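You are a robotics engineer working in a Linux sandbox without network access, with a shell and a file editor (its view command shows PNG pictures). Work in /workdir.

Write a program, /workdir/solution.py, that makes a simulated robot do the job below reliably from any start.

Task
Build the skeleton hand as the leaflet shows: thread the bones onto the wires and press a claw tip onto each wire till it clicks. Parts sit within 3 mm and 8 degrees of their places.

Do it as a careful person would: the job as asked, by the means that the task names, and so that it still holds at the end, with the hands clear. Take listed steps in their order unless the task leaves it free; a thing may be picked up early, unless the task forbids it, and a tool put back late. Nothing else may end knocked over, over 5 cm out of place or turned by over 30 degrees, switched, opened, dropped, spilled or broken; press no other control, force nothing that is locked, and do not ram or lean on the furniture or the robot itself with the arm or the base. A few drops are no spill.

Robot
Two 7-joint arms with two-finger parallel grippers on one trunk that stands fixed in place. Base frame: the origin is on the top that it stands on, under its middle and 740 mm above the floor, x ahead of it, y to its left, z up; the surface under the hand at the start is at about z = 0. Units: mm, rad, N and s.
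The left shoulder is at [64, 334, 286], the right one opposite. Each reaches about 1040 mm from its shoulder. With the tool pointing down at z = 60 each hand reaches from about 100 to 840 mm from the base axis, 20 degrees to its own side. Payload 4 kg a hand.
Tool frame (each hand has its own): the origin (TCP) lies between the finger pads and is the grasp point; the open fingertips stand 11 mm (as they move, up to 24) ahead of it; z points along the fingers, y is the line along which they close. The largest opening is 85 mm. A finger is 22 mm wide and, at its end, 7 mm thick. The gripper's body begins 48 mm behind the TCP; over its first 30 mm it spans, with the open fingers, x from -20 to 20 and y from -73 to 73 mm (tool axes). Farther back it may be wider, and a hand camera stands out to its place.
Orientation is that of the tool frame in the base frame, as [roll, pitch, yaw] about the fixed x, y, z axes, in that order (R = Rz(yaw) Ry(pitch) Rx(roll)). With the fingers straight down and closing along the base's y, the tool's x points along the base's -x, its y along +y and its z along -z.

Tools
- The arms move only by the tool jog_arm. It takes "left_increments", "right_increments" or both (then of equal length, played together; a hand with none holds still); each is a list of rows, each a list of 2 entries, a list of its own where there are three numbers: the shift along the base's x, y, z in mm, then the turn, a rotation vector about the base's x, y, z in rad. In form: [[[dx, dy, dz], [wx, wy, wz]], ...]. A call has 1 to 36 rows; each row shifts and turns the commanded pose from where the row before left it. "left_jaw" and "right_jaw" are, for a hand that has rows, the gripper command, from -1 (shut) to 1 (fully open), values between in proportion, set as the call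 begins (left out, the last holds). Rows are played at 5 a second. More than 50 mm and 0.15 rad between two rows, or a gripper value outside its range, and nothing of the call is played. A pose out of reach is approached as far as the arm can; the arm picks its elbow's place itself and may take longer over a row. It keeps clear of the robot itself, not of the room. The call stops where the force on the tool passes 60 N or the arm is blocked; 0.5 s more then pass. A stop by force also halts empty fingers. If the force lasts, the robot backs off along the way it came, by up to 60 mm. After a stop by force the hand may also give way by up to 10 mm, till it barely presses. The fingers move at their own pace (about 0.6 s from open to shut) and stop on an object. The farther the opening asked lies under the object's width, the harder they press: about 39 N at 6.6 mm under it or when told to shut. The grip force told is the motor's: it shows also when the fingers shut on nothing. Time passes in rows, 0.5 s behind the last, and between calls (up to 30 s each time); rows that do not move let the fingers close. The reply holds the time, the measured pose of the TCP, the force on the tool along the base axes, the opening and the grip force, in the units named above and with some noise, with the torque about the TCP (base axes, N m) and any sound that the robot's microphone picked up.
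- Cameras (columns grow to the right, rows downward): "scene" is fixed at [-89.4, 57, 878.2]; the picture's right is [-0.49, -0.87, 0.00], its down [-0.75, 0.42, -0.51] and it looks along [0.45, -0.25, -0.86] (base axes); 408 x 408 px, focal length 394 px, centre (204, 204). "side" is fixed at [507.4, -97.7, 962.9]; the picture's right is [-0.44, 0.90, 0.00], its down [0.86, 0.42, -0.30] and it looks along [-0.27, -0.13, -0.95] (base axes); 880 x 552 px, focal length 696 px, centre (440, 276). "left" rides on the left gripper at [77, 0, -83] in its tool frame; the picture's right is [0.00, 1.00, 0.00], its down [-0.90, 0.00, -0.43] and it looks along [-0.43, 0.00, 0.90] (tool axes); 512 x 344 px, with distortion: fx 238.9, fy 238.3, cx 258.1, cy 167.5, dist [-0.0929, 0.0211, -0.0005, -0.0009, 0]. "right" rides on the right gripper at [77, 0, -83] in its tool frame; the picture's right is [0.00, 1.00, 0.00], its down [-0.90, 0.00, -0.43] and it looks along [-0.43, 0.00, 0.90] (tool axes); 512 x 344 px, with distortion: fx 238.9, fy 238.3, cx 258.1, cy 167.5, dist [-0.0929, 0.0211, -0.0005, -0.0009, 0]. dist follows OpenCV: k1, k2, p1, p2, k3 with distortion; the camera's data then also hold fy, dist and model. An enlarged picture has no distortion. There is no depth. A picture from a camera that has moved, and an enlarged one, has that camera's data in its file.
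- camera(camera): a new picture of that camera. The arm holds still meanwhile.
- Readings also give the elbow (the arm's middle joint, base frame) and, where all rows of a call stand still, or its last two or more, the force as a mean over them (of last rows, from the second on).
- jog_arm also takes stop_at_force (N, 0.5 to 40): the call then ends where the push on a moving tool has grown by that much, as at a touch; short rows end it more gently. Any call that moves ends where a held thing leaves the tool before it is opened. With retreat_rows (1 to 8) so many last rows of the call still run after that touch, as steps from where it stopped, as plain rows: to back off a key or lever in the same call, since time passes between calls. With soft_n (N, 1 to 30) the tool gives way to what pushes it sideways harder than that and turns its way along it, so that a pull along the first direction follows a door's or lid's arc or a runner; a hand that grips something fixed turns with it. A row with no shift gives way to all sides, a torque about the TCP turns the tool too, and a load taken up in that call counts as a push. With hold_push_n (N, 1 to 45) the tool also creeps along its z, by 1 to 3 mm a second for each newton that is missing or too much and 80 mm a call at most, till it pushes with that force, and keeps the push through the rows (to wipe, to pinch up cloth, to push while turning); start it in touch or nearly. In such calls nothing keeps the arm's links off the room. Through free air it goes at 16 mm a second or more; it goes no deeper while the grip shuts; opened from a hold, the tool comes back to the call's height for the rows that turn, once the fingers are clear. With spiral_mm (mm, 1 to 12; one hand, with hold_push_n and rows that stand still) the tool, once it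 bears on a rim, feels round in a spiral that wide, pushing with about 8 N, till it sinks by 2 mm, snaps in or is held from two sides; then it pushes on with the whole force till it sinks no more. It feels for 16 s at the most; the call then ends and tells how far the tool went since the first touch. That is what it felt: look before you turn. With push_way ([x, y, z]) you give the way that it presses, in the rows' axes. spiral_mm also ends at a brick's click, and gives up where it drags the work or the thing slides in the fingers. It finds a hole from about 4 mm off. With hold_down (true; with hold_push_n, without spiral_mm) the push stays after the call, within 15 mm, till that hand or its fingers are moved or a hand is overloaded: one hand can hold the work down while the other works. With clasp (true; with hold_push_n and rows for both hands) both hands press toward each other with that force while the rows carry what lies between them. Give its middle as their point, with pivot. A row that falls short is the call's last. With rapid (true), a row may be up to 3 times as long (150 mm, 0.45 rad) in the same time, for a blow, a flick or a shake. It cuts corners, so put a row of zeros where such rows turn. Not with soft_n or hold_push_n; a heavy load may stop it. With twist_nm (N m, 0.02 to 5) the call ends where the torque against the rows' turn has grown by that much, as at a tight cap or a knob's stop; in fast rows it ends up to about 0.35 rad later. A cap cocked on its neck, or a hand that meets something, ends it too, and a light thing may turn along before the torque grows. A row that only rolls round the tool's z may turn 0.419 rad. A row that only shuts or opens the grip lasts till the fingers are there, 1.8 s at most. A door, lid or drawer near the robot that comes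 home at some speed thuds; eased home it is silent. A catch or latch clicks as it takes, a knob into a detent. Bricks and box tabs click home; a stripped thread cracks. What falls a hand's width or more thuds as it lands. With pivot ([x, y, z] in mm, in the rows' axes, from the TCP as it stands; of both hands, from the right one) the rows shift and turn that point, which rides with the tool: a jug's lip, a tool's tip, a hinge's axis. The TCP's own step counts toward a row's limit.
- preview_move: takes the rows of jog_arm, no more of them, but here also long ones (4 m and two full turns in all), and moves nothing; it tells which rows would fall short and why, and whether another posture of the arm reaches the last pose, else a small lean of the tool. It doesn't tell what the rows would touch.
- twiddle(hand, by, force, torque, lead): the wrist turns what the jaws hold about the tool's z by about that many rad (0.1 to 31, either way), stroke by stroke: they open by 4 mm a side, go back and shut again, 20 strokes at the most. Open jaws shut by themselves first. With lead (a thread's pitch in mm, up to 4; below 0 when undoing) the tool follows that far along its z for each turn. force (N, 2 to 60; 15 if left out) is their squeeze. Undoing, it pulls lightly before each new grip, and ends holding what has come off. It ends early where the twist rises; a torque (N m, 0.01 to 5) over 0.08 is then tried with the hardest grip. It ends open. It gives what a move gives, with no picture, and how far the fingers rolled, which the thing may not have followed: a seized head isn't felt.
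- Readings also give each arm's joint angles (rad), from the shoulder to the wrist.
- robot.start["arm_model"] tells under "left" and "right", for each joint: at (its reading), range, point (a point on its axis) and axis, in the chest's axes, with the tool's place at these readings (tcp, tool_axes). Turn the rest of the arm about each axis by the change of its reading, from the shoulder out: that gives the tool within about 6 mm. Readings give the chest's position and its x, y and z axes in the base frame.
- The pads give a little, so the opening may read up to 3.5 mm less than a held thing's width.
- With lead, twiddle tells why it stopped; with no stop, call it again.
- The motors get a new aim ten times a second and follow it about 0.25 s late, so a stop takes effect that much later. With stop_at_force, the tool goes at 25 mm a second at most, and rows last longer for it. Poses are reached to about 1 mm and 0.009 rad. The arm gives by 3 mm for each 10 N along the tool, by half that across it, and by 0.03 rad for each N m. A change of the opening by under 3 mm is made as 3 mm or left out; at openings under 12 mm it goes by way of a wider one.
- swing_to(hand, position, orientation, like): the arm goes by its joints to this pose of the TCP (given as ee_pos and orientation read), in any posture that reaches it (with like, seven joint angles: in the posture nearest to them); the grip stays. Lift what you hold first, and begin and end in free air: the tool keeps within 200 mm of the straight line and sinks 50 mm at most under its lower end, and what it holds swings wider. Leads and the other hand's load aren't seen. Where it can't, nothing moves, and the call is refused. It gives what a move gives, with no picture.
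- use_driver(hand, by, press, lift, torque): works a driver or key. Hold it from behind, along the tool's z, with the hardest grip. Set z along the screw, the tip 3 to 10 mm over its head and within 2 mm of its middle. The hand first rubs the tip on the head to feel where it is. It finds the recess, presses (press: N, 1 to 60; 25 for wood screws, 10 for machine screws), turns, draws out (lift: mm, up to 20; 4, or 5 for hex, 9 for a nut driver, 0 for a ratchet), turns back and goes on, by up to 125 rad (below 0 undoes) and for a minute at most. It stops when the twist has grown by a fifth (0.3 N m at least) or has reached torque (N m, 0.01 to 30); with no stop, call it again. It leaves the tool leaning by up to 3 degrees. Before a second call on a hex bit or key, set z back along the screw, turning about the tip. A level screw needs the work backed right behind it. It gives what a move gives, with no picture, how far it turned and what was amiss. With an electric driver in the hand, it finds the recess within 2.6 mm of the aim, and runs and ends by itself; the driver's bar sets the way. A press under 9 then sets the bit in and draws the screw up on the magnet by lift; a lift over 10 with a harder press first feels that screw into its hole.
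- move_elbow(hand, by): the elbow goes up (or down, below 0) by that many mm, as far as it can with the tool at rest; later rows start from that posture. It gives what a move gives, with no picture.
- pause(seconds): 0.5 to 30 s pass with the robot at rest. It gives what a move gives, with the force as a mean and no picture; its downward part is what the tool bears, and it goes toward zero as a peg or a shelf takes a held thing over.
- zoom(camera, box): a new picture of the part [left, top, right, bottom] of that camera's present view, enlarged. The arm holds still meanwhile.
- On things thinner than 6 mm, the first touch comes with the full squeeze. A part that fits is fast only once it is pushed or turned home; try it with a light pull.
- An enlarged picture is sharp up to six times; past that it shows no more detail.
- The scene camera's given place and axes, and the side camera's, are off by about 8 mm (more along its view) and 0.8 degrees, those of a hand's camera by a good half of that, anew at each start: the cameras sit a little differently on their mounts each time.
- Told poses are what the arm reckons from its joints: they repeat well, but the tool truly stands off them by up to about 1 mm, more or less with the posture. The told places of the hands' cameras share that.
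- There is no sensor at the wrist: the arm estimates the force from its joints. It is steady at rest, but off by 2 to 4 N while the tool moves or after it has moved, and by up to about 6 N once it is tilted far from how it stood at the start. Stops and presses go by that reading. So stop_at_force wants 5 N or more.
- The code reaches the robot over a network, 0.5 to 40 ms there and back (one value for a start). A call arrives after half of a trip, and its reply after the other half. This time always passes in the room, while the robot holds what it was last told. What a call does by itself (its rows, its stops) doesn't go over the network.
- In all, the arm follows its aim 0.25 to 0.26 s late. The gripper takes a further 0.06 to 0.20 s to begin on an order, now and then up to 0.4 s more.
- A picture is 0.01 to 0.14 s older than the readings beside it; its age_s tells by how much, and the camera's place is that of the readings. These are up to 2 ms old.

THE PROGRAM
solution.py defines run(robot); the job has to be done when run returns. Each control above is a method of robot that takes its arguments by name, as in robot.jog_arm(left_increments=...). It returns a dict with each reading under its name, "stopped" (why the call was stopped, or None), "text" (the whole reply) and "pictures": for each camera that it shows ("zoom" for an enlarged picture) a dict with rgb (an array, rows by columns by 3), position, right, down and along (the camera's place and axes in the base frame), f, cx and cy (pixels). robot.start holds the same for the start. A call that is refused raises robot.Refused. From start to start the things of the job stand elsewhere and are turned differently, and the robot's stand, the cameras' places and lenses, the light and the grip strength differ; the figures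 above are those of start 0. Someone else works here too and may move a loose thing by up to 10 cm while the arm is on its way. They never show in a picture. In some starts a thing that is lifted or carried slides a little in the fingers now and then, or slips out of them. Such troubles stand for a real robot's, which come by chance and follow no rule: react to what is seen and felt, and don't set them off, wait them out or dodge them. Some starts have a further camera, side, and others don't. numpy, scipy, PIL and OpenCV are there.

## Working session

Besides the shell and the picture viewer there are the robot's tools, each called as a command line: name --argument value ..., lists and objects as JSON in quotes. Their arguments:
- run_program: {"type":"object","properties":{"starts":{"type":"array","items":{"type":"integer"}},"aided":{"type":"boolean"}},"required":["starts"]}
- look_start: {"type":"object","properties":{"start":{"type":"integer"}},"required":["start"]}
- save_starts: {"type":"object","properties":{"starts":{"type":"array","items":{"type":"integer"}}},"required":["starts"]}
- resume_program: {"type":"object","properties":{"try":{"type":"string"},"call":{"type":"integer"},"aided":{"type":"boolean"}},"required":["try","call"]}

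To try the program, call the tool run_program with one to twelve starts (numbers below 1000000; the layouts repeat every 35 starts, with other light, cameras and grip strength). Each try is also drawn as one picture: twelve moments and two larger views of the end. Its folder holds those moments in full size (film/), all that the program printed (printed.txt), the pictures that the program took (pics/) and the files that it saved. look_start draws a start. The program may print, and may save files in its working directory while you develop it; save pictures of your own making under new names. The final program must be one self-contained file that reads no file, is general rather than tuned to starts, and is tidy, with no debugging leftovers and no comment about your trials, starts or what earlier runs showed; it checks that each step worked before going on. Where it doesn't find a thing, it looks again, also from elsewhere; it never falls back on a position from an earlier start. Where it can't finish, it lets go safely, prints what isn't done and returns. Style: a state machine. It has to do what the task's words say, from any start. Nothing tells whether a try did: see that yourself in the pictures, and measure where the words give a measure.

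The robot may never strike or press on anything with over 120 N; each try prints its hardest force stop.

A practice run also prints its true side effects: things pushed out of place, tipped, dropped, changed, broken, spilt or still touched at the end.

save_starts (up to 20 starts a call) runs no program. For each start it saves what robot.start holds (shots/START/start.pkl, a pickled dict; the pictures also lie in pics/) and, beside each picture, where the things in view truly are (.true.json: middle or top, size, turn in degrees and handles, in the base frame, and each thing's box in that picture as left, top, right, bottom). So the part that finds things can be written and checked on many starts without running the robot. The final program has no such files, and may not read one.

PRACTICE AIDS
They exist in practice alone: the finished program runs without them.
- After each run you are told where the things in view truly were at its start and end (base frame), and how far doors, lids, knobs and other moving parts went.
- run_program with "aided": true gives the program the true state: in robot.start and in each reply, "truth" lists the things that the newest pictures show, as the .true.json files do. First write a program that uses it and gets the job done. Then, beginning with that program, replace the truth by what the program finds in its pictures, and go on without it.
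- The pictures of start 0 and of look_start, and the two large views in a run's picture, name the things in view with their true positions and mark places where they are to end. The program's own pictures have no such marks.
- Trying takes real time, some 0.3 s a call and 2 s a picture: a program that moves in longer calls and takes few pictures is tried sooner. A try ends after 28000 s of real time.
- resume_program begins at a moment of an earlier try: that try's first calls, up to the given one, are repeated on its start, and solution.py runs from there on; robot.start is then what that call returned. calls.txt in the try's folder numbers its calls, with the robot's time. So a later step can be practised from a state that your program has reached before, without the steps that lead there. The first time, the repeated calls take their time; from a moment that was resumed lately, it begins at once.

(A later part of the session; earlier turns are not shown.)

```bash
cd /workdir; cat > summ.py <<'E'
import pickle,json,glob,numpy as np
for s in range(35):
    d=pickle.load(open(f'shots/{s}/start.pkl','rb'))
    th={}
    for f in glob.glob(f'shots/{s}/pics/*.true.json'):
        for t in json.load(open(f))['things']:
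            th[(t['name'],tuple(t['centre']))]=t
    print('==',s,list(d['pictures']),d['left_ee_pos'],d['right_ee_pos'],d['chest position'])
    from collections import Counter
    print('  ',dict(Counter(k[0] for k in th)))
    for k,t in th.items():
        if k[0] not in('long finger bone','short finger bone','claw tip'): print('   ',k,t['size'],t['yaw'],t['tilt'],t['foot_top_z'],[x for x in t if x not in('name','centre','size','yaw','tilt','foot_top_z','box')])
    for n in ('long finger bone','short finger bone','claw tip'):
        print('    ',n[:5],[(int(t['centre'][0]),int(t['centre'][1]),int(t['centre'][2]),t['tilt']) for k,t in th.items() if k[0]==n], set(tuple(t['size']) for k,t in th.items() if k[0]==n))
E
python3 summ.py; python3 -c "import cv2,scipy,numpy,PIL;print(cv2.__version__,scipy.__version__,numpy.__version__,PIL.__version__)"; python3 -c "import matplotlib"
```

```text
== 0 ['scene', 'right', 'left', 'side'] [459.6, -12.4, 360.4] [453.2, -600.5, 255.6] [0.0, 0.0, 285.6]
   {'bony palm': 1, 'long finger bone': 5, 'short finger bone': 4, 'claw tip': 5, 'drying board': 1}
    ('bony palm', (297.0, -195.0, 87.0)) [190.0, 100.0, 173.0] -90.0 0 [0.0, 173.0] []
    ('drying board', (347.0, -395.0, 10.0)) [92.0, 190.0, 20.0] -90.0 0 [0.0, 20.0] []
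     long  [(217, -144, 21, 0), (207, -332, 21, 0), (415, -210, 21, 0), (340, -323, 21, 0), (380, -258, 21, 0)] {(21.0, 21.0, 42.0)}
     short [(210, -34, 14, 0), (199, -236, 14, 0), (454, -101, 14, 0), (222, -405, 14, 0)] {(21.0, 21.0, 27.0)}
     claw  [(417, -81, 7, 106), (434, -169, 7, 106), (299, -65, 7, 107), (497, -487, 7, 106), (170, -394, 7, 106)] {(19.0, 19.0, 36.0)}
== 1 ['scene', 'right', 'left', 'side'] [459.5, 19.0, 360.1] [432.7, -453.5, 355.8] [-0.2, 0.0, 285.8]
   {'bony palm': 1, 'long finger bone': 5, 'short finger bone': 4, 'claw tip': 5, 'leaflet': 1}
    ('bony palm', (297.0, -195.0, 87.0)) [190.0, 100.0, 173.0] -90.0 0 [0.0, 173.0] []
    ('leaflet', (579.0, -308.0, 133.0)) [420.0, 193.0, 265.0] -89.0 0 [0.0, 265.0] []
     long  [(133, 47, 10, 90), (228, -318, 21, 0), (220, -11, 10, 90), (441, -270, 21, 0), (401, -328, 21, 0)] {(21.0, 21.0, 42.0)}
     short [(202, -173, 14, 0), (215, -478, 14, 0), (179, -76, 14, 0), (385, -284, 14, 0)] {(21.0, 21.0, 27.0)}
     claw  [(183, -280, 7, 106), (289, -493, 7, 106), (406, -14, 19, 106), (190, -237, 7, 106), (269, -342, 12, 79)] {(19.0, 19.0, 36.0)}
== 2 ['scene', 'right', 'left', 'side'] [536.8, -81.0, 297.7] [415.2, -468.9, 312.2] [0.1, -0.1, 285.7]
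   {'bony palm': 1, 'long finger bone': 5, 'short finger bone': 4, 'claw tip': 5, 'leaflet': 1}
    ('bony palm', (186.0, -237.0, 87.0)) [190.0, 100.0, 173.0] -93.0 0 [0.0, 173.0] []
    ('leaflet', (581.0, -200.0, 133.0)) [420.0, 193.0, 265.0] -90.0 0 [0.0, 265.0] []
     long  [(327, -87, 21, 0), (444, -323, 21, 0), (239, -34, 33, 0), (274, -480, 21, 0), (421, -197, 21, 0)] {(21.0, 21.0, 42.0)}
     short [(150, 56, 14, 0), (380, -499, 14, 0), (427, -71, 14, 0), (455, -478, 14, 0)] {(21.0, 21.0, 27.0)}
     claw  [(390, -104, 7, 106), (368, -242, 7, 106), (367, -332, 7, 106), (219, -423, 7, 106), (243, -343, 7, 106)] {(19.0, 19.0, 36.0)}
== 3 ['scene', 'right', 'left', 'side'] [424.5, 176.7, 320.4] [500.4, -212.4, 292.5] [-0.1, -0.2, 285.7]
   {'bony palm': 1, 'long finger bone': 5, 'short finger bone': 4, 'claw tip': 5, 'leaflet': 1}
    ('bony palm', (297.0, -95.0, 87.0)) [190.0, 100.0, 173.0] -90.0 0 [0.0, 173.0] []
    ('leaflet', (581.0, -100.0, 133.0)) [420.0, 193.0, 265.0] -90.0 0 [0.0, 265.0] []
     long  [(381, -58, 21, 0), (416, -382, 21, 0), (349, 149, 33, 0), (454, -58, 21, 0), (463, -284, 13, 86)] {(21.0, 21.0, 42.0)}
     short [(234, 118, 14, 0), (348, -222, 14, 0), (433, -2, 14, 0), (199, -77, 14, 0)] {(21.0, 21.0, 27.0)}
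     claw  [(202, -163, 7, 106), (361, -392, 7, 106), (212, -6, 7, 106), (222, -337, 7, 106), (236, -250, 7, 106)] {(19.0, 19.0, 36.0)}
== 4 ['scene', 'right', 'left', 'side'] [436.9, 142.1, 278.4] [472.7, -268.7, 294.8] [-0.0, 0.1, 285.7]
   {'bony palm': 1, 'long finger bone': 5, 'short finger bone': 4, 'claw tip': 5, 'leaflet': 1}
    ('bony palm', (220.0, -27.0, 87.0)) [190.0, 100.0, 173.0] -84.0 0 [0.0, 173.0] []
    ('leaflet', (531.0, -50.0, 133.0)) [420.0, 193.0, 265.0] -90.0 0 [0.0, 265.0] []
     long  [(423, 213, 21, 0), (362, -109, 21, 0), (342, -168, 21, 0), (358, -367, 21, 0), (257, -332, 21, 0)] {(21.0, 21.0, 42.0)}
     short [(129, 88, 14, 0), (367, -47, 14, 0), (404, 101, 14, 0), (313, -335, 14, 0)] {(21.0, 21.0, 27.0)}
     claw  [(148, 186, 7, 106), (394, -331, 7, 106), (370, 248, 7, 106), (187, -348, 7, 106), (157, -243, 7, 107)] {(19.0, 19.0, 36.0)}
== 5 ['scene', 'right', 'left', 'side'] [439.2, 136.0, 285.8] [456.7, -295.0, 325.5] [0.0, -0.0, 285.7]
   {'bony palm': 1, 'long finger bone': 5, 'short finger bone': 4, 'claw tip': 5, 'pin cap': 1}
    ('bony palm', (296.0, -158.0, 87.0)) [190.0, 100.0, 173.0] 91.0 0 [0.0, 173.0] []
    ('pin cap', (410.0, 168.0, 7.0)) [14.0, 14.0, 13.0] -98.0 0 [0.0, 13.0] []
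     long  [(548, 134, 21, 0), (281, -370, 21, 0), (161, 95, 21, 0), (442, -211, 21, 0), (343, -405, 21, 0)] {(21.0, 21.0, 42.0)}
     short [(235, 103, 14, 0), (472, -85, 14, 0), (402, -19, 14, 0), (479, -427, 14, 0)] {(21.0, 21.0, 27.0)}
     claw  [(504, -152, 7, 106), (425, -119, 7, 106), (466, 136, 7, 106), (419, -258, 7, 106), (470, -262, 7, 106)] {(19.0, 19.0, 36.0)}
== 6 ['scene', 'right', 'left', 'side'] [538.6, 76.7, 297.2] [426.6, -413.6, 260.1] [-0.1, -0.1, 285.8]
   {'bony palm': 1, 'long finger bone': 5, 'short finger bone': 4, 'claw tip': 5, 'drying board': 1}
    ('bony palm', (361.0, -114.0, 87.0)) [190.0, 100.0, 173.0] 88.0 0 [0.0, 173.0] []
    ('drying board', (307.0, -325.0, 10.0)) [92.0, 190.0, 20.0] -88.0 0 [0.0, 20.0] []
     long  [(505, -33, 21, 0), (227, -168, 21, 0), (522, 151, 21, 0), (259, -412, 21, 0), (451, -232, 21, 0)] {(21.0, 21.0, 42.0)}
     short [(473, -120, 14, 0), (499, -227, 14, 0), (474, 51, 26, 0), (410, -409, 14, 0)] {(21.0, 21.0, 27.0)}
     claw  [(244, -232, 7, 106), (322, -316, 19, 107), (233, -51, 7, 106), (325, -420, 7, 106), (221, -104, 7, 106)] {(19.0, 19.0, 36.0)}
== 7 ['scene', 'right', 'left', 'side'] [459.9, 0.1, 359.7] [473.2, -450.9, 293.7] [-0.1, 0.1, 285.9]
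   {'bony palm': 1, 'long finger bone': 5, 'short finger bone': 4, 'claw tip': 5, 'drying board': 1}
    ('bony palm', (297.0, -195.0, 87.0)) [190.0, 100.0, 173.0] -90.0 0 [0.0, 173.0] []
    ('drying board', (348.0, -413.0, 10.0)) [92.0, 190.0, 20.0] -83.0 0 [0.0, 20.0] []
     long  [(426, 122, 21, 0), (457, -286, 21, 0), (357, -69, 21, 0), (462, -386, 10, 90), (479, -467, 21, 0)] {(21.0, 21.0, 42.0)}
     short [(316, -14, 26, 0), (210, -352, 14, 0), (412, -123, 14, 0), (179, -220, 14, 0)] {(21.0, 21.0, 27.0)}
     claw  [(245, -49, 7, 107), (303, -320, 7, 106), (242, 80, 7, 106), (407, -218, 7, 106), (348, -454, 19, 107)] {(19.0, 19.0, 36.0)}
== 8 ['scene', 'right', 'left', 'side'] [447.9, 104.3, 276.5] [364.4, -280.4, 344.2] [-0.2, -0.1, 285.7]
   {'bony palm': 1, 'long finger bone': 5, 'short finger bone': 4, 'claw tip': 5, 'pin cap': 1}
    ('bony palm', (227.0, -178.0, 87.0)) [190.0, 100.0, 173.0] 35.0 0 [0.0, 173.0] []
    ('pin cap', (419.0, 162.0, 7.0)) [14.0, 14.0, 13.0] -90.0 0 [0.0, 13.0] []
     long  [(446, -15, 21, 0), (459, -399, 10, 90), (153, 14, 10, 90), (260, -368, 33, 0), (385, -347, 21, 0)] {(21.0, 21.0, 42.0)}
     short [(461, 140, 14, 0), (414, -438, 14, 0), (150, 108, 10, 90), (474, -226, 14, 0)] {(21.0, 21.0, 27.0)}
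     claw  [(470, -184, 7, 106), (419, -71, 7, 106), (467, -58, 7, 106), (394, -248, 7, 106), (317, -36, 7, 106)] {(19.0, 19.0, 36.0)}
== 9 ['scene', 'right', 'left', 'side'] [504.7, 291.0, 322.2] [446.1, -111.4, 302.0] [0.1, -0.0, 285.7]
   {'bony palm': 1, 'long finger bone': 5, 'short finger bone': 4, 'claw tip': 5, 'leaflet': 1}
    ('bony palm', (247.0, -57.0, 87.0)) [190.0, 100.0, 173.0] -93.0 0 [0.0, 173.0] []
    ('leaflet', (531.0, -50.0, 133.0)) [420.0, 193.0, 265.0] -90.0 0 [0.0, 265.0] []
     long  [(410, 74, 21, 0), (413, -234, 13, 82), (364, 234, 21, 0), (345, -11, 21, 0), (269, -187, 21, 0)] {(21.0, 21.0, 42.0)}
     short [(247, 278, 27, 0), (175, -308, 14, 0), (244, 220, 14, 0), (315, -318, 14, 0)] {(21.0, 21.0, 27.0)}
     claw  [(336, -78, 7, 106), (162, -2, 7, 106), (360, 175, 7, 106), (363, -123, 7, 106), (407, -290, 7, 106)] {(19.0, 19.0, 36.0)}
== 10 ['scene', 'right', 'left', 'side'] [451.3, 520.0, 360.0] [375.8, 19.1, 276.4] [0.2, -0.2, 285.8]
   {'bony palm': 1, 'long finger bone': 5, 'short finger bone': 4, 'claw tip': 5, 'drying board': 1}
    ('bony palm', (192.0, 82.0, 87.0)) [190.0, 100.0, 173.0] -108.0 0 [0.0, 173.0] []
    ('drying board', (405.0, -50.0, 10.0)) [92.0, 190.0, 20.0] -85.0 0 [0.0, 20.0] []
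     long  [(505, 64, 21, 0), (357, 144, 21, 0), (284, 347, 21, 0), (434, 117, 21, 0), (326, -52, 33, 0)] {(21.0, 21.0, 42.0)}
     short [(315, 200, 14, 0), (346, -169, 14, 0), (478, 171, 14, 0), (274, -57, 14, 0)] {(21.0, 21.0, 27.0)}
     claw  [(253, 421, 7, 106), (250, -92, 7, 106), (270, 282, 7, 106), (493, -77, 19, 107), (458, 87, 7, 106)] {(19.0, 19.0, 36.0)}
== 11 ['scene', 'right', 'left', 'side'] [452.0, 84.6, 356.8] [464.9, -281.8, 332.6] [-0.1, 0.0, 285.6]
   {'bony palm': 1, 'long finger bone': 5, 'short finger bone': 4, 'claw tip': 5, 'drying board': 1}
    ('bony palm', (258.0, -25.0, 87.0)) [190.0, 100.0, 173.0] 117.0 0 [0.0, 173.0] []
    ('drying board', (397.0, -245.0, 10.0)) [92.0, 190.0, 20.0] -90.0 0 [0.0, 20.0] []
     long  [(265, 234, 21, 0), (499, -358, 21, 0), (435, 82, 21, 0), (367, -325, 10, 90), (261, -315, 21, 0)] {(21.0, 21.0, 42.0)}
     short [(458, -47, 14, 0), (508, -300, 14, 0), (531, 201, 14, 0), (468, -157, 14, 0)] {(21.0, 21.0, 27.0)}
     claw  [(405, -78, 7, 106), (472, -103, 7, 106), (504, -179, 7, 106), (442, -328, 7, 106), (346, -324, 7, 106)] {(19.0, 19.0, 36.0)}
== 12 ['scene', 'right', 'left', 'side'] [443.4, 122.9, 292.8] [494.9, -401.9, 345.4] [0.1, -0.2, 285.7]
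   {'bony palm': 1, 'long finger bone': 5, 'short finger bone': 4, 'claw tip': 5, 'pin cap': 1}
    ('bony palm', (392.0, -76.0, 87.0)) [190.0, 100.0, 173.0] -176.0 0 [0.0, 173.0] []
    ('pin cap', (419.0, 162.0, 7.0)) [14.0, 14.0, 13.0] -90.0 0 [0.0, 13.0] []
     long  [(410, -221, 21, 0), (227, -216, 21, 0), (250, 8, 21, 0), (480, -181, 21, 0), (518, -404, 21, 0)] {(21.0, 21.0, 42.0)}
     short [(476, 173, 14, 0), (263, -166, 14, 0), (525, 119, 14, 0), (423, -458, 14, 0)] {(21.0, 21.0, 27.0)}
     claw  [(473, 127, 7, 106), (480, -235, 7, 106), (224, -74, 7, 106), (302, -234, 7, 106), (526, -456, 7, 106)] {(19.0, 19.0, 36.0)}
== 13 ['scene', 'right', 'left', 'side'] [443.4, 120.2, 270.9] [456.5, -294.3, 289.3] [0.2, 0.1, 285.8]
   {'bony palm': 1, 'long finger bone': 5, 'short finger bone': 4, 'claw tip': 5, 'drying board': 1}
    ('bony palm', (284.0, -77.0, 87.0)) [190.0, 100.0, 173.0] -95.0 0 [0.0, 173.0] []
    ('drying board', (336.0, 108.0, 10.0)) [92.0, 190.0, 20.0] -83.0 0 [0.0, 20.0] []
     long  [(381, -162, 21, 0), (505, -346, 21, 0), (356, -219, 21, 0), (186, -297, 21, 0), (291, -387, 21, 0)] {(21.0, 21.0, 42.0)}
     short [(500, 161, 14, 0), (210, -365, 14, 0), (387, 176, 14, 0), (192, -152, 14, 0)] {(21.0, 21.0, 27.0)}
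     claw  [(324, 186, 7, 106), (186, -85, 7, 106), (429, -83, 7, 106), (411, -407, 7, 106), (468, -279, 7, 107)] {(19.0, 19.0, 36.0)}
== 14 ['scene', 'right', 'left', 'side'] [443.9, 119.2, 271.1] [439.0, -320.3, 300.1] [0.0, -0.0, 285.8]
   {'bony palm': 1, 'long finger bone': 5, 'short finger bone': 4, 'claw tip': 5, 'leaflet': 1}
    ('bony palm', (252.0, -137.0, 87.0)) [190.0, 100.0, 173.0] -92.0 0 [0.0, 173.0] []
    ('leaflet', (531.0, -150.0, 133.0)) [420.0, 193.0, 265.0] -90.0 0 [0.0, 265.0] []
     long  [(344, 144, 21, 0), (233, -382, 33, 0), (390, 152, 21, 0), (237, -271, 21, 0), (337, -307, 33, 0)] {(21.0, 21.0, 42.0)}
     short [(149, 107, 14, 0), (321, -412, 14, 0), (160, -184, 14, 0), (333, -162, 14, 0)] {(21.0, 21.0, 27.0)}
     claw  [(269, 66, 19, 106), (414, -201, 7, 106), (398, -78, 7, 106), (281, -280, 7, 106), (184, -350, 7, 106)] {(19.0, 19.0, 36.0)}
== 15 ['scene', 'right', 'left', 'side'] [410.1, 208.3, 271.9] [419.7, -187.7, 334.7] [-0.1, 0.1, 285.8]
   {'bony palm': 1, 'long finger bone': 5, 'short finger bone': 4, 'claw tip': 5, 'pin cap': 1}
    ('bony palm', (293.0, -62.0, 87.0)) [190.0, 100.0, 173.0] -166.0 0 [0.0, 173.0] []
    ('pin cap', (419.0, 262.0, 7.0)) [14.0, 14.0, 13.0] -90.0 0 [0.0, 13.0] []
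     long  [(497, 11, 21, 0), (328, -177, 10, 90), (459, 81, 21, 0), (458, -310, 21, 0), (277, -245, 21, 0)] {(21.0, 21.0, 42.0)}
     short [(490, 216, 14, 0), (472, -155, 14, 0), (248, 235, 14, 0), (520, -344, 14, 0)] {(21.0, 21.0, 27.0)}
     claw  [(372, 226, 7, 106), (384, -284, 19, 106), (411, 226, 7, 106), (256, 62, 7, 106), (347, -364, 7, 106)] {(19.0, 19.0, 36.0)}
== 16 ['scene', 'right', 'left', 'side'] [542.8, -22.2, 298.0] [470.7, -583.4, 284.8] [0.1, 0.1, 285.8]
   {'bony palm': 1, 'long finger bone': 5, 'short finger bone': 4, 'claw tip': 5, 'leaflet': 1}
    ('bony palm', (304.0, -190.0, 87.0)) [190.0, 100.0, 173.0] -93.0 0 [0.0, 173.0] []
    ('leaflet', (563.0, -197.0, 133.0)) [420.0, 193.0, 265.0] -90.0 0 [0.0, 265.0] []
     long  [(240, 48, 21, 0), (424, -478, 21, 0), (206, -98, 21, 0), (248, -450, 21, 0), (324, -518, 21, 0)] {(21.0, 21.0, 42.0)}
     short [(189, 53, 14, 0), (184, -163, 14, 0), (186, -274, 14, 0), (421, -263, 14, 0)] {(21.0, 21.0, 27.0)}
     claw  [(358, -56, 7, 106), (199, -415, 7, 106), (231, -232, 7, 106), (303, -378, 19, 107), (464, -481, 7, 106)] {(19.0, 19.0, 36.0)}
== 17 ['scene', 'right', 'left', 'side'] [436.0, 145.5, 324.4] [470.6, -272.0, 291.8] [0.2, -0.0, 285.7]
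   {'bony palm': 1, 'long finger bone': 5, 'short finger bone': 4, 'claw tip': 5, 'leaflet': 1}
    ('bony palm', (197.0, -36.0, 87.0)) [190.0, 100.0, 173.0] -179.0 0 [0.0, 173.0] []
    ('leaflet', (572.0, -104.0, 133.0)) [420.0, 193.0, 265.0] -90.0 0 [0.0, 265.0] []
     long  [(232, 127, 33, 0), (436, -30, 21, 0), (326, 209, 34, 0), (186, -233, 21, 0), (191, -287, 21, 0)] {(21.0, 21.0, 42.0)}
     short [(228, -188, 14, 0), (312, -386, 14, 0), (407, 205, 14, 0), (279, -310, 26, 0)] {(21.0, 21.0, 27.0)}
     claw  [(344, 144, 12, 82), (271, -393, 7, 106), (168, 196, 7, 106), (398, -99, 7, 106), (364, -151, 7, 106)] {(19.0, 19.0, 36.0)}
== 18 ['scene', 'right', 'left', 'side'] [432.6, 154.3, 293.9] [415.6, -196.6, 332.3] [-0.0, -0.2, 285.9]
   {'bony palm': 1, 'long finger bone': 5, 'short finger bone': 4, 'claw tip': 5, 'pin cap': 1}
    ('bony palm', (275.0, -158.0, 87.0)) [190.0, 100.0, 173.0] 170.0 0 [0.0, 173.0] []
    ('pin cap', (444.0, 156.0, 7.0)) [14.0, 14.0, 13.0] -75.0 0 [0.0, 13.0] []
     long  [(273, -33, 21, 0), (318, -330, 33, 0), (508, 166, 21, 0), (499, -274, 21, 0), (350, -436, 21, 0)] {(21.0, 21.0, 42.0)}
     short [(329, -16, 14, 0), (516, -420, 14, 0), (437, 134, 14, 0), (470, -51, 14, 0)] {(21.0, 21.0, 27.0)}
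     claw  [(394, 116, 7, 106), (409, -207, 7, 106), (251, 133, 7, 106), (340, -272, 7, 106), (432, -450, 7, 106)] {(19.0, 19.0, 36.0)}
== 19 ['scene', 'right', 'left', 'side'] [458.3, 46.6, 361.1] [470.4, -361.8, 308.3] [0.1, -0.1, 285.8]
   {'bony palm': 1, 'long finger bone': 5, 'short finger bone': 4, 'claw tip': 5, 'leaflet': 1}
    ('bony palm', (244.0, -100.0, 87.0)) [190.0, 100.0, 173.0] 85.0 0 [0.0, 173.0] []
    ('leaflet', (481.0, -100.0, 133.0)) [420.0, 193.0, 265.0] -90.0 0 [0.0, 265.0] []
     long  [(251, 27, 21, 0), (353, -89, 21, 0), (122, 94, 21, 0), (163, -406, 21, 0), (133, -292, 21, 0)] {(21.0, 21.0, 42.0)}
     short [(189, 85, 26, 0), (127, -155, 14, 0), (263, 200, 14, 0), (265, -368, 14, 0)] {(21.0, 21.0, 27.0)}
     claw  [(126, -204, 7, 106), (250, -258, 19, 107), (88, 65, 7, 106), (302, -253, 18, 109), (394, -380, 7, 106)] {(19.0, 19.0, 36.0)}
== 20 ['scene', 'right', 'left', 'side'] [430.1, 161.8, 346.7] [493.7, -228.3, 308.2] [-0.0, 0.1, 285.9]
   {'bony palm': 1, 'long finger bone': 5, 'short finger bone': 4, 'claw tip': 5, 'leaflet': 1}
    ('bony palm', (290.0, -66.0, 87.0)) [190.0, 100.0, 173.0] -84.0 0 [0.0, 173.0] []
    ('leaflet', (568.0, -104.0, 133.0)) [420.0, 193.0, 265.0] -89.0 0 [0.0, 265.0] []
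     long  [(319, 182, 21, 0), (192, -326, 21, 0), (437, 132, 33, 0), (301, -232, 21, 0), (402, -171, 21, 0)] {(21.0, 21.0, 42.0)}
     short [(455, 201, 14, 0), (190, -14, 14, 0), (230, 142, 14, 0), (345, -417, 14, 0)] {(21.0, 21.0, 27.0)}
     claw  [(404, 24, 7, 106), (351, -370, 7, 106), (391, -80, 7, 106), (241, -222, 7, 106), (489, -363, 7, 106)] {(19.0, 19.0, 36.0)}
== 21 ['scene', 'right', 'left', 'side'] [465.2, 280.7, 325.8] [442.6, -125.2, 307.0] [-0.1, 0.0, 285.7]
   {'bony palm': 1, 'long finger bone': 5, 'short finger bone': 4, 'claw tip': 5, 'leaflet': 1}
    ('bony palm', (257.0, -21.0, 87.0)) [190.0, 100.0, 173.0] -90.0 0 [0.0, 173.0] []
    ('leaflet', (532.0, -46.0, 133.0)) [420.0, 193.0, 265.0] -90.0 0 [0.0, 265.0] []
     long  [(350, -14, 21, 0), (167, -134, 21, 0), (116, 183, 21, 0), (405, -65, 21, 0), (357, -302, 21, 0)] {(21.0, 21.0, 42.0)}
     short [(232, 229, 10, 90), (127, -176, 14, 0), (158, -54, 14, 0), (156, -318, 14, 0)] {(21.0, 21.0, 27.0)}
     claw  [(343, -115, 7, 106), (134, -143, 7, 106), (434, 222, 7, 106), (348, -169, 7, 106), (157, -216, 7, 106)] {(19.0, 19.0, 36.0)}
== 22 ['scene', 'right', 'left', 'side'] [451.8, 87.9, 307.5] [453.5, -300.0, 303.1] [0.1, 0.0, 285.8]
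   {'bony palm': 1, 'long finger bone': 5, 'short finger bone': 4, 'claw tip': 5, 'leaflet': 1}
    ('bony palm', (230.0, -127.0, 87.0)) [190.0, 100.0, 173.0] -107.0 0 [0.0, 173.0] []
    ('leaflet', (581.0, -100.0, 133.0)) [420.0, 193.0, 265.0] -90.0 0 [0.0, 265.0] []
     long  [(373, 227, 10, 90), (436, -34, 21, 0), (411, -102, 21, 0), (456, -403, 21, 0), (401, -348, 33, 0)] {(21.0, 21.0, 42.0)}
     short [(178, 93, 14, 0), (338, -233, 14, 0), (396, 206, 14, 0), (365, -57, 14, 0)] {(21.0, 21.0, 27.0)}
     claw  [(446, 38, 7, 106), (220, -411, 7, 106), (231, 26, 7, 106), (334, -328, 19, 107), (401, -214, 7, 106)] {(19.0, 19.0, 36.0)}
== 23 ['scene', 'right', 'left', 'side'] [458.1, 46.6, 361.7] [367.6, -277.2, 360.6] [0.0, -0.0, 285.9]
   {'bony palm': 1, 'long finger bone': 5, 'short finger bone': 4, 'claw tip': 5, 'leaflet': 1}
    ('bony palm', (292.0, -168.0, 87.0)) [190.0, 100.0, 173.0] 61.0 0 [0.0, 173.0] []
    ('leaflet', (531.0, -150.0, 133.0)) [420.0, 193.0, 265.0] -90.0 0 [0.0, 265.0] []
     long  [(333, -13, 21, 0), (428, -402, 21, 0), (411, -48, 21, 0), (146, -145, 21, 0), (244, -437, 21, 0)] {(21.0, 21.0, 42.0)}
     short [(163, 55, 14, 0), (330, -381, 26, 0), (217, 129, 14, 0), (303, -447, 14, 0)] {(21.0, 21.0, 27.0)}
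     claw  [(256, -29, 7, 106), (168, -347, 7, 106), (389, 141, 7, 106), (197, -325, 18, 111), (165, -255, 7, 106)] {(19.0, 19.0, 36.0)}
== 24 ['scene', 'right', 'left', 'side'] [375.3, -27.5, 268.8] [497.3, -429.7, 275.8] [0.0, 0.1, 285.9]
   {'bony palm': 1, 'long finger bone': 5, 'short finger bone': 4, 'claw tip': 5, 'leaflet': 1}
    ('bony palm', (259.0, -219.0, 87.0)) [190.0, 100.0, 173.0] -95.0 0 [0.0, 173.0] []
    ('leaflet', (531.0, -250.0, 133.0)) [420.0, 193.0, 265.0] -90.0 0 [0.0, 265.0] []
     long  [(396, -289, 21, 0), (355, -138, 21, 0), (237, 24, 21, 0), (133, -455, 21, 0), (404, -167, 21, 0)] {(21.0, 21.0, 42.0)}
     short [(411, 56, 14, 0), (374, -480, 26, 0), (176, -82, 26, 0), (284, -374, 14, 0)] {(21.0, 21.0, 27.0)}
     claw  [(236, -23, 19, 107), (378, -337, 7, 106), (174, 27, 7, 106), (311, -516, 7, 106), (146, -256, 7, 106)] {(19.0, 19.0, 36.0)}
== 25 ['scene', 'right', 'left', 'side'] [540.5, 55.9, 345.3] [500.1, -389.4, 267.9] [-0.1, -0.0, 285.8]
   {'bony palm': 1, 'long finger bone': 5, 'short finger bone': 4, 'claw tip': 5, 'drying board': 1}
    ('bony palm', (333.0, -164.0, 87.0)) [190.0, 100.0, 173.0] -96.0 0 [0.0, 173.0] []
    ('drying board', (407.0, -354.0, 10.0)) [92.0, 190.0, 20.0] -93.0 0 [0.0, 20.0] []
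     long  [(463, 170, 21, 0), (276, -396, 21, 0), (244, 114, 21, 0), (321, -443, 21, 0), (502, -100, 21, 0)] {(21.0, 21.0, 42.0)}
     short [(474, -159, 14, 0), (250, -295, 14, 0), (442, -261, 14, 0), (363, -281, 10, 90)] {(21.0, 21.0, 27.0)}
     claw  [(350, -22, 7, 106), (237, -123, 7, 106), (239, -24, 7, 106), (462, -456, 7, 106), (541, -416, 7, 106)] {(19.0, 19.0, 36.0)}
== 26 ['scene', 'right', 'left', 'side'] [444.4, 117.5, 310.0] [407.7, -211.9, 347.8] [-0.1, -0.2, 285.8]
   {'bony palm': 1, 'long finger bone': 5, 'short finger bone': 4, 'claw tip': 5, 'pin cap': 1}
    ('bony palm', (211.0, -204.0, 87.0)) [190.0, 100.0, 173.0] -79.0 0 [0.0, 173.0] []
    ('pin cap', (483.0, 148.0, 7.0)) [14.0, 14.0, 13.0] -92.0 0 [0.0, 13.0] []
     long  [(329, -19, 21, 0), (259, -422, 21, 0), (254, 102, 21, 0), (390, -459, 21, 0), (466, -168, 21, 0)] {(21.0, 21.0, 42.0)}
     short [(561, 104, 14, 0), (404, -70, 14, 0), (460, -225, 14, 0), (396, -150, 14, 0)] {(21.0, 21.0, 27.0)}
     claw  [(342, 140, 7, 106), (369, -443, 7, 107), (513, 161, 7, 106), (492, -413, 7, 106), (367, -281, 7, 106)] {(19.0, 19.0, 36.0)}
== 27 ['scene', 'right', 'left', 'side'] [417.9, 467.2, 275.1] [375.9, 13.1, 273.4] [0.0, 0.1, 285.8]
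   {'bony palm': 1, 'long finger bone': 5, 'short finger bone': 4, 'claw tip': 5, 'pin cap': 1}
    ('bony palm', (277.0, 200.0, 87.0)) [190.0, 100.0, 173.0] 5.0 0 [0.0, 173.0] []
    ('pin cap', (419.0, 462.0, 7.0)) [14.0, 14.0, 13.0] -90.0 0 [0.0, 13.0] []
     long  [(453, 190, 21, 0), (432, 59, 21, 0), (342, 364, 33, 0), (405, -42, 33, 0), (373, -131, 21, 0)] {(21.0, 21.0, 42.0)}
     short [(448, 101, 14, 0), (240, 5, 14, 0), (227, 81, 14, 0), (482, 59, 14, 0)] {(21.0, 21.0, 27.0)}
     claw  [(468, 345, 19, 107), (453, 249, 7, 106), (252, 377, 7, 106), (333, -118, 7, 106), (243, 36, 7, 106)] {(19.0, 19.0, 36.0)}
== 28 ['scene', 'right', 'left', 'side'] [541.3, 48.6, 313.2] [361.3, -284.4, 352.6] [-0.1, -0.0, 285.8]
   {'bony palm': 1, 'long finger bone': 5, 'short finger bone': 4, 'claw tip': 5, 'leaflet': 1}
    ('bony palm', (160.0, -158.0, 87.0)) [190.0, 100.0, 173.0] -74.0 0 [0.0, 173.0] []
    ('leaflet', (530.0, -133.0, 133.0)) [420.0, 193.0, 265.0] -91.0 0 [0.0, 265.0] []
     long  [(370, -204, 21, 0), (340, -72, 21, 0), (364, 163, 21, 0), (396, -257, 21, 0), (316, -275, 21, 0)] {(21.0, 21.0, 42.0)}
     short [(295, -126, 14, 0), (262, -308, 26, 0), (289, -177, 14, 0), (328, -185, 14, 0)] {(21.0, 21.0, 27.0)}
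     claw  [(302, 211, 7, 107), (391, -400, 7, 106), (183, 33, 7, 106), (262, -438, 7, 106), (357, -22, 7, 106)] {(19.0, 19.0, 36.0)}
== 29 ['scene', 'right', 'left', 'side'] [540.9, -51.8, 330.0] [412.7, -518.0, 265.4] [-0.1, 0.2, 285.9]
   {'bony palm': 1, 'long finger bone': 5, 'short finger bone': 4, 'claw tip': 5, 'leaflet': 1}
    ('bony palm', (347.0, -145.0, 87.0)) [190.0, 100.0, 173.0] -90.0 0 [0.0, 173.0] []
    ('leaflet', (631.0, -150.0, 133.0)) [420.0, 193.0, 265.0] -90.0 0 [0.0, 265.0] []
     long  [(136, 125, 10, 90), (496, -110, 21, 0), (230, -130, 21, 0), (495, -31, 21, 0), (247, -370, 21, 0)] {(21.0, 21.0, 42.0)}
     short [(449, -28, 10, 90), (428, -184, 14, 0), (525, 126, 14, 0), (455, -279, 14, 0)] {(21.0, 21.0, 27.0)}
     claw  [(236, -174, 7, 106), (286, -274, 7, 106), (262, -225, 7, 106), (410, -412, 7, 107), (227, -65, 7, 106)] {(19.0, 19.0, 36.0)}
== 30 ['scene', 'right', 'left', 'side'] [374.0, -38.9, 441.7] [430.1, -456.1, 350.2] [-0.1, 0.0, 285.9]
   {'bony palm': 1, 'long finger bone': 5, 'short finger bone': 4, 'claw tip': 5, 'drying board': 1}
    ('bony palm', (211.0, -219.0, 87.0)) [190.0, 100.0, 173.0] -9.0 0 [0.0, 173.0] []
    ('drying board', (347.0, -395.0, 10.0)) [92.0, 190.0, 20.0] -90.0 0 [0.0, 20.0] []
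     long  [(398, -69, 21, 0), (482, -456, 21, 0), (429, -292, 21, 0), (402, -490, 21, 0), (248, -472, 21, 0)] {(21.0, 21.0, 42.0)}
     short [(354, -112, 14, 0), (191, -316, 14, 0), (462, 41, 14, 0), (399, -156, 14, 0)] {(21.0, 21.0, 27.0)}
     claw  [(132, 80, 7, 106), (192, -418, 7, 106), (223, 12, 7, 106), (463, -235, 7, 106), (348, -313, 7, 106)] {(19.0, 19.0, 36.0)}
== 31 ['scene', 'right', 'left', 'side'] [363.0, 98.4, 352.3] [379.5, -258.9, 343.5] [0.0, -0.0, 285.8]
   {'bony palm': 1, 'long finger bone': 5, 'short finger bone': 4, 'claw tip': 5, 'drying board': 1}
    ('bony palm', (341.0, -85.0, 87.0)) [190.0, 100.0, 173.0] -89.0 0 [0.0, 173.0] []
    ('drying board', (397.0, -245.0, 10.0)) [92.0, 190.0, 20.0] -90.0 0 [0.0, 20.0] []
     long  [(246, 117, 21, 0), (490, -253, 33, 0), (477, -92, 21, 0), (230, -164, 21, 0), (478, -142, 21, 0)] {(21.0, 21.0, 42.0)}
     short [(231, -60, 14, 0), (261, -7, 14, 0), (483, 214, 14, 0), (365, -246, 26, 0)] {(21.0, 21.0, 27.0)}
     claw  [(422, 37, 7, 106), (318, -346, 7, 106), (406, 234, 7, 106), (412, -340, 7, 106), (485, -345, 7, 106)] {(19.0, 19.0, 36.0)}
== 32 ['scene', 'right', 'left', 'side'] [537.1, 82.4, 295.7] [470.6, -272.4, 306.9] [0.1, -0.0, 285.7]
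   {'bony palm': 1, 'long finger bone': 5, 'short finger bone': 4, 'claw tip': 5, 'leaflet': 1}
    ('bony palm', (233.0, -32.0, 87.0)) [190.0, 100.0, 173.0] -88.0 0 [0.0, 173.0] []
    ('leaflet', (531.0, -50.0, 133.0)) [420.0, 193.0, 265.0] -90.0 0 [0.0, 265.0] []
     long  [(370, -4, 21, 0), (341, -341, 21, 0), (380, -70, 21, 0), (397, -131, 21, 0), (338, -90, 21, 0)] {(21.0, 21.0, 42.0)}
     short [(132, -24, 14, 0), (289, -359, 14, 0), (162, 200, 14, 0), (195, -323, 14, 0)] {(21.0, 21.0, 27.0)}
     claw  [(304, 175, 19, 106), (253, -162, 18, 110), (393, 233, 7, 106), (155, -297, 7, 106), (202, -291, 7, 107)] {(19.0, 19.0, 36.0)}
== 33 ['scene', 'right', 'left', 'side'] [458.3, 37.9, 361.4] [401.2, -367.1, 335.0] [-0.1, 0.1, 285.8]
   {'bony palm': 1, 'long finger bone': 5, 'short finger bone': 4, 'claw tip': 5, 'drying board': 1}
    ('bony palm', (401.0, -103.0, 87.0)) [190.0, 100.0, 173.0] -19.0 0 [0.0, 173.0] []
    ('drying board', (397.0, -345.0, 10.0)) [92.0, 190.0, 20.0] -90.0 0 [0.0, 20.0] []
     long  [(264, -182, 21, 0), (466, -320, 34, 1), (492, 7, 33, 0), (349, -431, 21, 0), (298, -409, 21, 0)] {(21.0, 21.0, 42.0)}
     short [(232, -59, 14, 0), (318, -228, 14, 0), (382, 202, 10, 90), (233, -289, 14, 0)] {(21.0, 21.0, 27.0)}
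     claw  [(272, 20, 7, 106), (457, -284, 7, 106), (464, -235, 7, 106), (409, -386, 19, 106), (360, -283, 7, 106)] {(19.0, 19.0, 36.0)}
== 34 ['scene', 'right', 'left', 'side'] [459.4, -9.0, 361.3] [400.6, -367.5, 336.5] [0.1, -0.1, 285.8]
   {'bony palm': 1, 'long finger bone': 5, 'short finger bone': 4, 'claw tip': 5, 'leaflet': 1}
    ('bony palm', (394.0, -179.0, 87.0)) [190.0, 100.0, 173.0] 85.0 0 [0.0, 173.0] []
    ('leaflet', (574.0, -171.0, 133.0)) [420.0, 193.0, 265.0] -91.0 0 [0.0, 265.0] []
     long  [(366, -319, 21, 0), (296, -318, 21, 0), (222, 40, 21, 0), (445, -462, 21, 0), (358, -481, 21, 0)] {(21.0, 21.0, 42.0)}
     short [(362, -45, 26, 0), (213, -158, 14, 0), (443, -1, 26, 0), (490, -467, 14, 0)] {(21.0, 21.0, 27.0)}
     claw  [(298, -20, 19, 107), (263, -157, 7, 106), (188, -60, 7, 106), (182, -294, 7, 106), (274, -424, 19, 107)] {(19.0, 19.0, 36.0)}
4.12.0 1.16.1 2.3.5 12.3.0Traceback (most recent call last):
  File "<string>", line 1, in <module>
    import matplotlib
ModuleNotFoundError: No module named 'matplotlib'
```

```bash
cd /workdir; mkdir -p v; cat > mont.py <<'E'
import sys,cv2,numpy as np
def mont(files,out,cols=2,scale=1.0,labels=None):
    ims=[]
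    for i,f in enumerate(files):
        im=cv2.imread(f) if isinstance(f,str) else f
        if scale!=1: im=cv2.resize(im,None,fx=scale,fy=scale,interpolation=cv2.INTER_AREA if scale<1 else cv2.INTER_CUBIC)
        im=im.copy()
        cv2.putText(im,(labels[i] if labels else (f.split('/')[-1] if isinstance(f,str) else str(i))),(3,14),0,0.45,(0,255,255),1)
        ims.append(im)
    h=max(i.shape[0] for i in ims);w=max(i.shape[1] for i in ims)
    rows=(len(ims)+cols-1)//cols
    M=np.zeros((rows*h,cols*w,3),np.uint8)
    for k,im in enumerate(ims): M[k//cols*h:k//cols*h+im.shape[0],k%cols*w:k%cols*w+im.shape[1]]=im
    cv2.imwrite(out,M)
if __name__=='__main__':
    mont(sys.argv[4:],sys.argv[1],int(sys.argv[2]),float(sys.argv[3]))
E
python3 -c "
from mont import mont
mont([f'shots/{s}/pics/000_side.png' for s in (1,2,3,8)],'v/a.png',2,1,['1','2','3','8'])
mont([f'shots/{s}/pics/000_scene.png' for s in range(12)],'v/b.png',4,1,[str(s) for s in range(12)])
"
```

```text
(no output)
```

View /workdir/v/a.png

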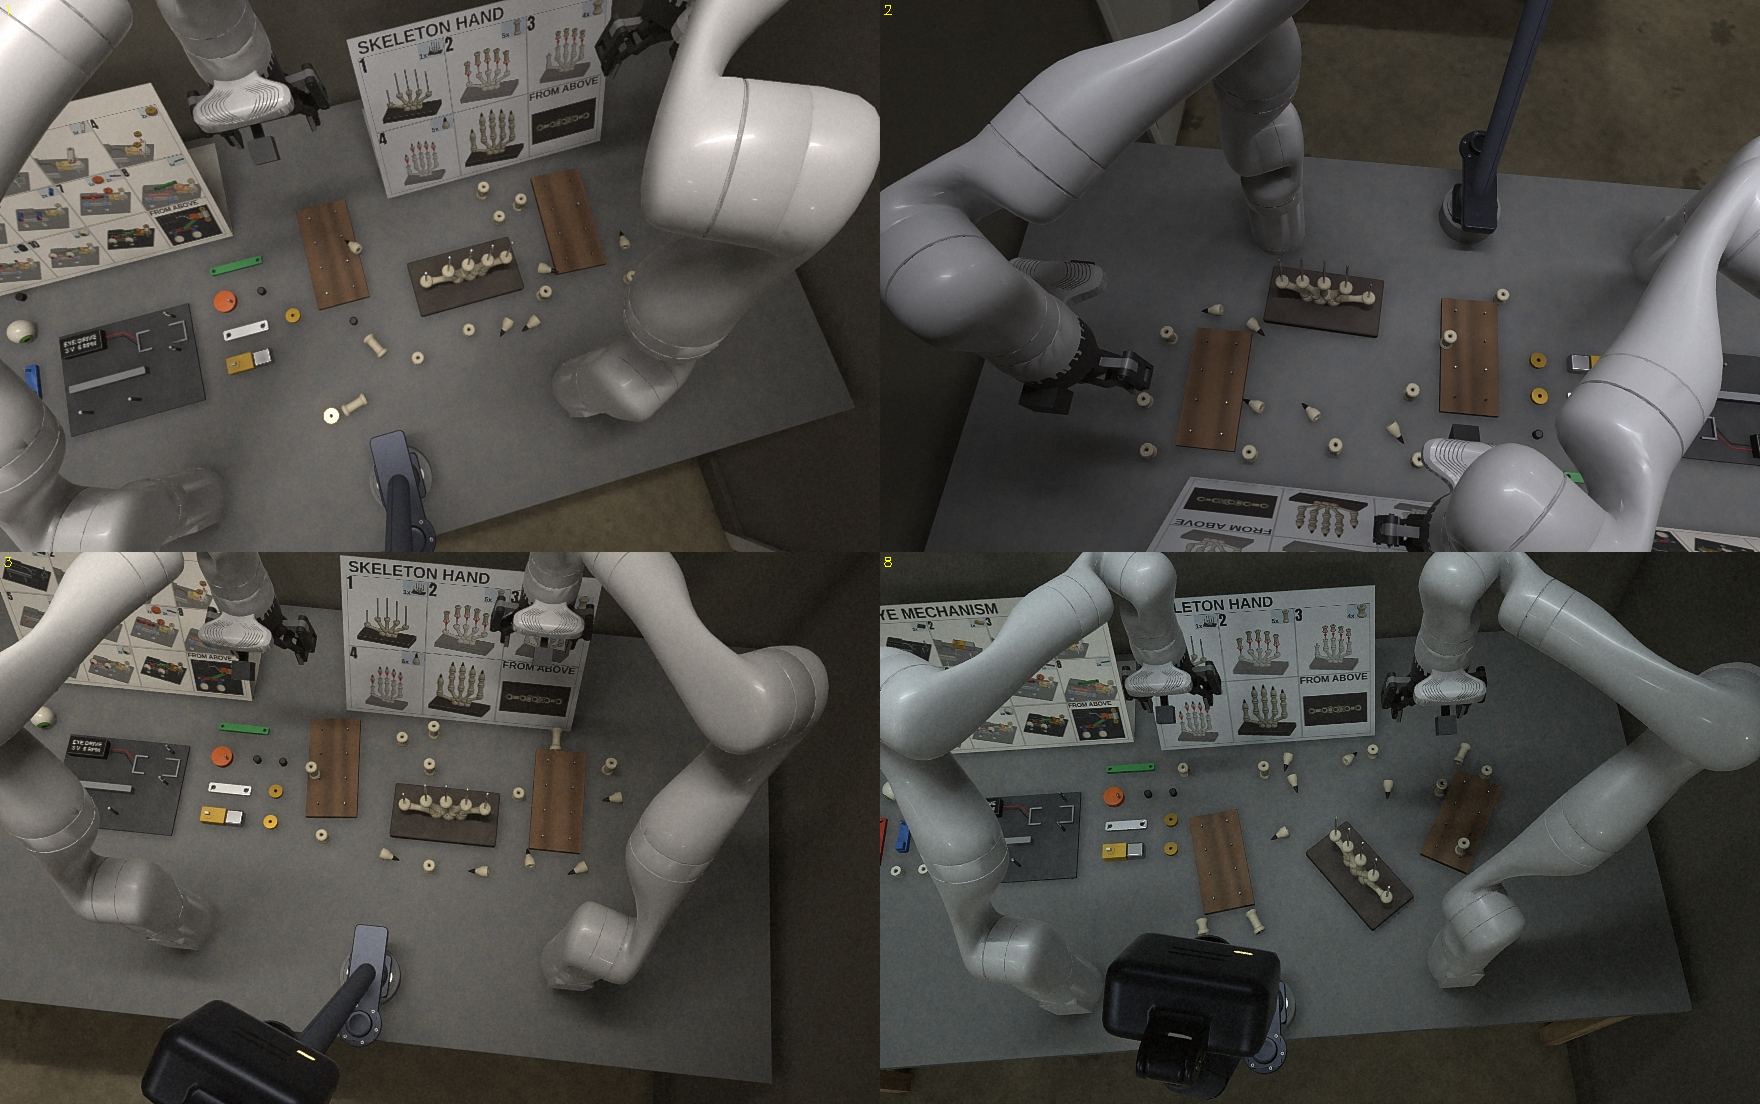

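View /workdir/v/b.png

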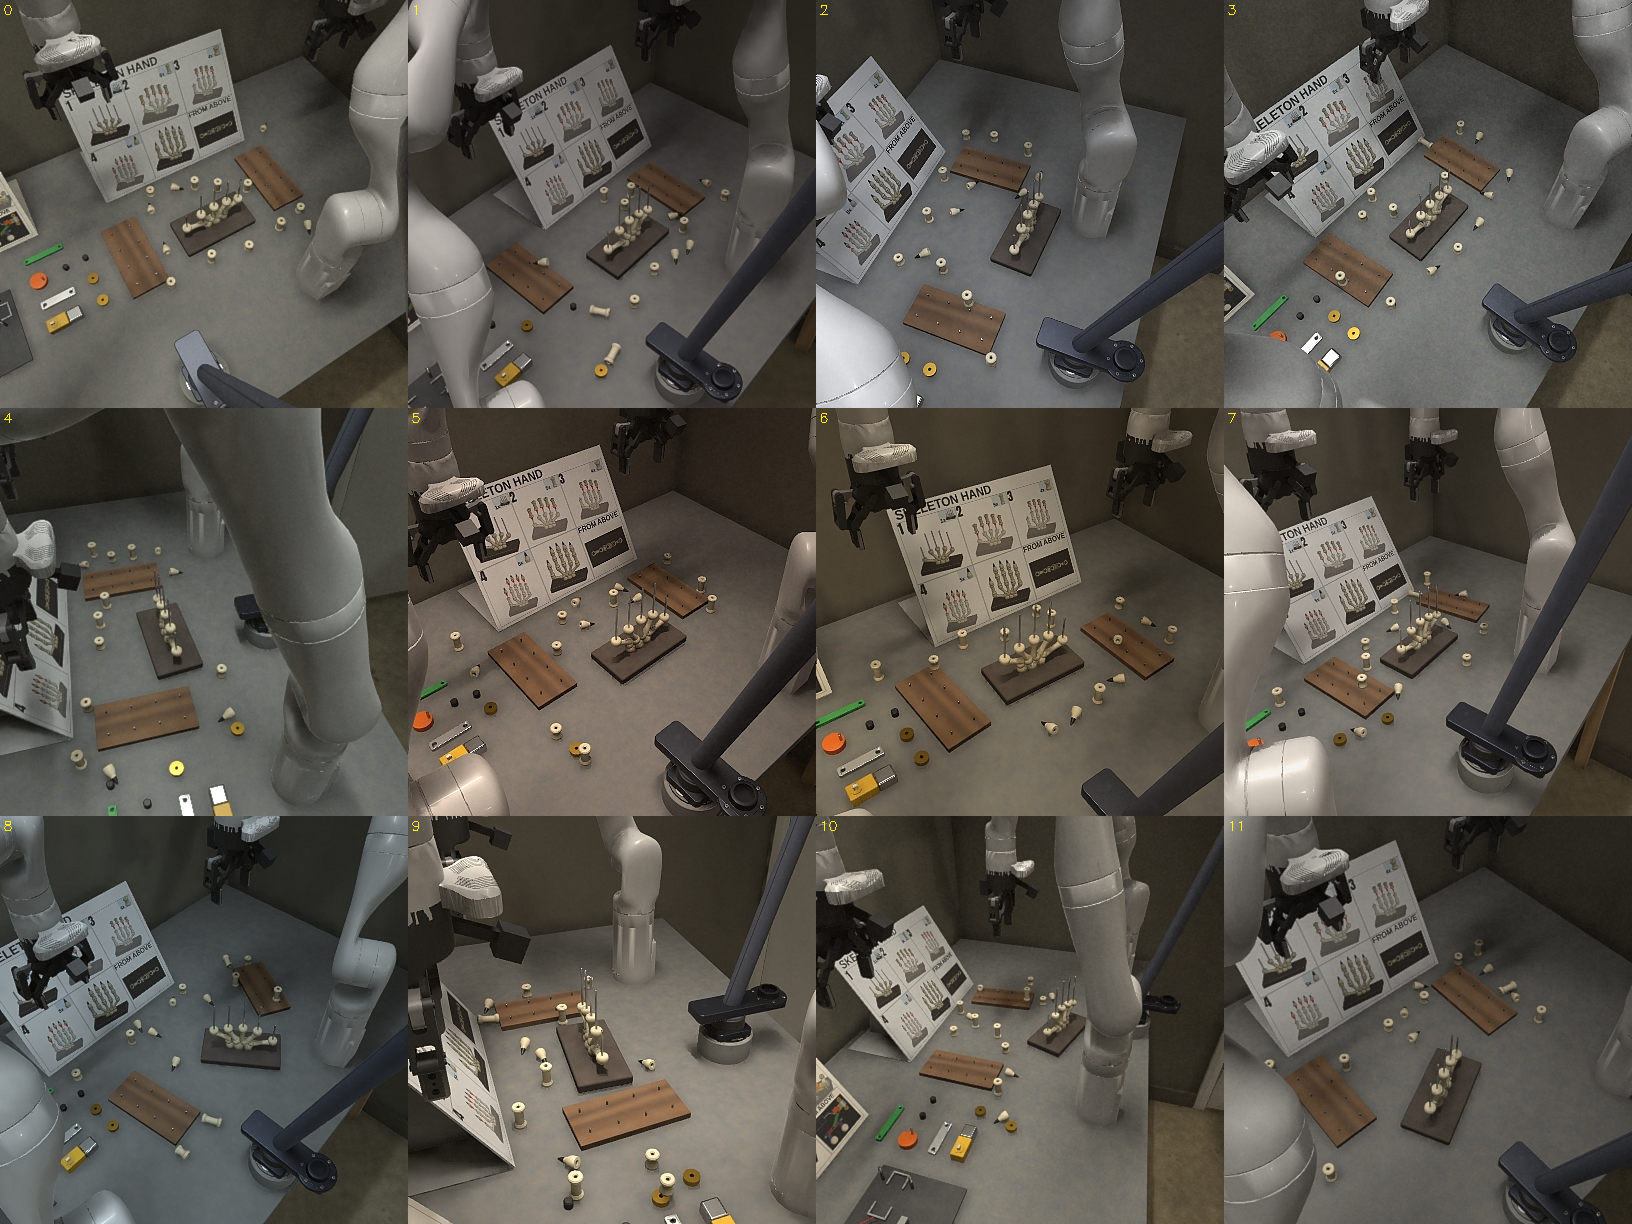

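```bash
cd /workdir; cat > solution.py <<'E'
import numpy as np, os, time, sys
from scipy.spatial.transform import Rotation as Rot
def pose(r,h): return np.array(r[h+'_ee_pos'],float), Rot.from_euler('xyz',r[h+'_orientation']).as_matrix()
def tool(yaw,tilt=0):
    return Rot.from_euler('z',yaw).as_matrix()@Rot.from_euler('y',tilt).as_matrix()@np.diag([-1.,1,-1])
class R:
    def __init__(s,robot):
        s.r=robot; s.last=robot.start
        s.cmd={h:pose(s.last,h) for h in('left','right')}
    def move(s,h,p,Rm=None,**kw):
        p0,R0=s.cmd[h]
        if Rm is None: Rm=R0
        d=np.array(p,float)-p0; w=Rot.from_matrix(Rm@R0.T).as_rotvec()
        n=max(1,int(np.ceil(max(np.linalg.norm(d)/45,np.linalg.norm(w)/0.14))))
        rows=[[list(d/n),list(w/n)]]*n
        t=time.time()
        s.last=s.r.jog_arm(**{h+'_increments':rows},**kw)
        s.cmd[h]=(np.array(p,float),Rm)
        print(h,np.round(p,1),'->',s.last[h+'_ee_pos'],s.last[h+'_orientation'],s.last['stopped'],list(s.last.get('pictures',{})),round(time.time()-t,2))
        return s.last
def run(robot):
    print(os.getcwd(),os.listdir('.'),os.path.exists('/workdir/mont.py'),sys.version, os.cpu_count())
    print([a for a in dir(robot) if not a.startswith('_')])
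    b=R(robot)
    r=b.move('left',[400,150,360])
    print(r['text']); print(list(r))
    b.move('right',[400,-300,330],tool(0,-0.5))
    r=robot.camera(camera='right'); print(r['text'])
    b.move('right',[380,-240,260],tool(0,-0.6))
    robot.camera(camera='right')
    t=time.time()
    r=robot.zoom(camera='right',box=[128,40,384,212]); print(r['text'],time.time()-t,{k:(v if k!='rgb' else v.shape) for k,v in r['pictures']['zoom'].items()})
    r=robot.zoom(camera='right',box=[0,0,512,344]); print({k:(v if k!='rgb' else v.shape) for k,v in r['pictures']['zoom'].items()})
    r=robot.zoom(camera='right',box=[200,100,260,160]); print({k:(v if k!='rgb' else v.shape) for k,v in r['pictures']['zoom'].items()})
    r=robot.zoom(camera='right',box=[200,100,230,220]); print({k:(v if k!='rgb' else v.shape) for k,v in r['pictures']['zoom'].items()})
    r=robot.zoom(camera='scene',box=[60,25,255,205]); print({k:(v if k!='rgb' else v.shape) for k,v in r['pictures']['zoom'].items()})
    r=robot.zoom(camera='scene',box=[165,170,265,260]); print({k:(v if k!='rgb' else v.shape) for k,v in r['pictures']['zoom'].items()})
    r=robot.zoom(camera='side',box=[360,260,560,460]); print({k:(v if k!='rgb' else v.shape) for k,v in r['pictures']['zoom'].items()})
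    b.move('right',[200,-195,200],tool(0,-0.6))
    robot.camera(camera='right')
    r=robot.zoom(camera='right',box=[128,40,384,212])
E
```

```text
(no output)
```

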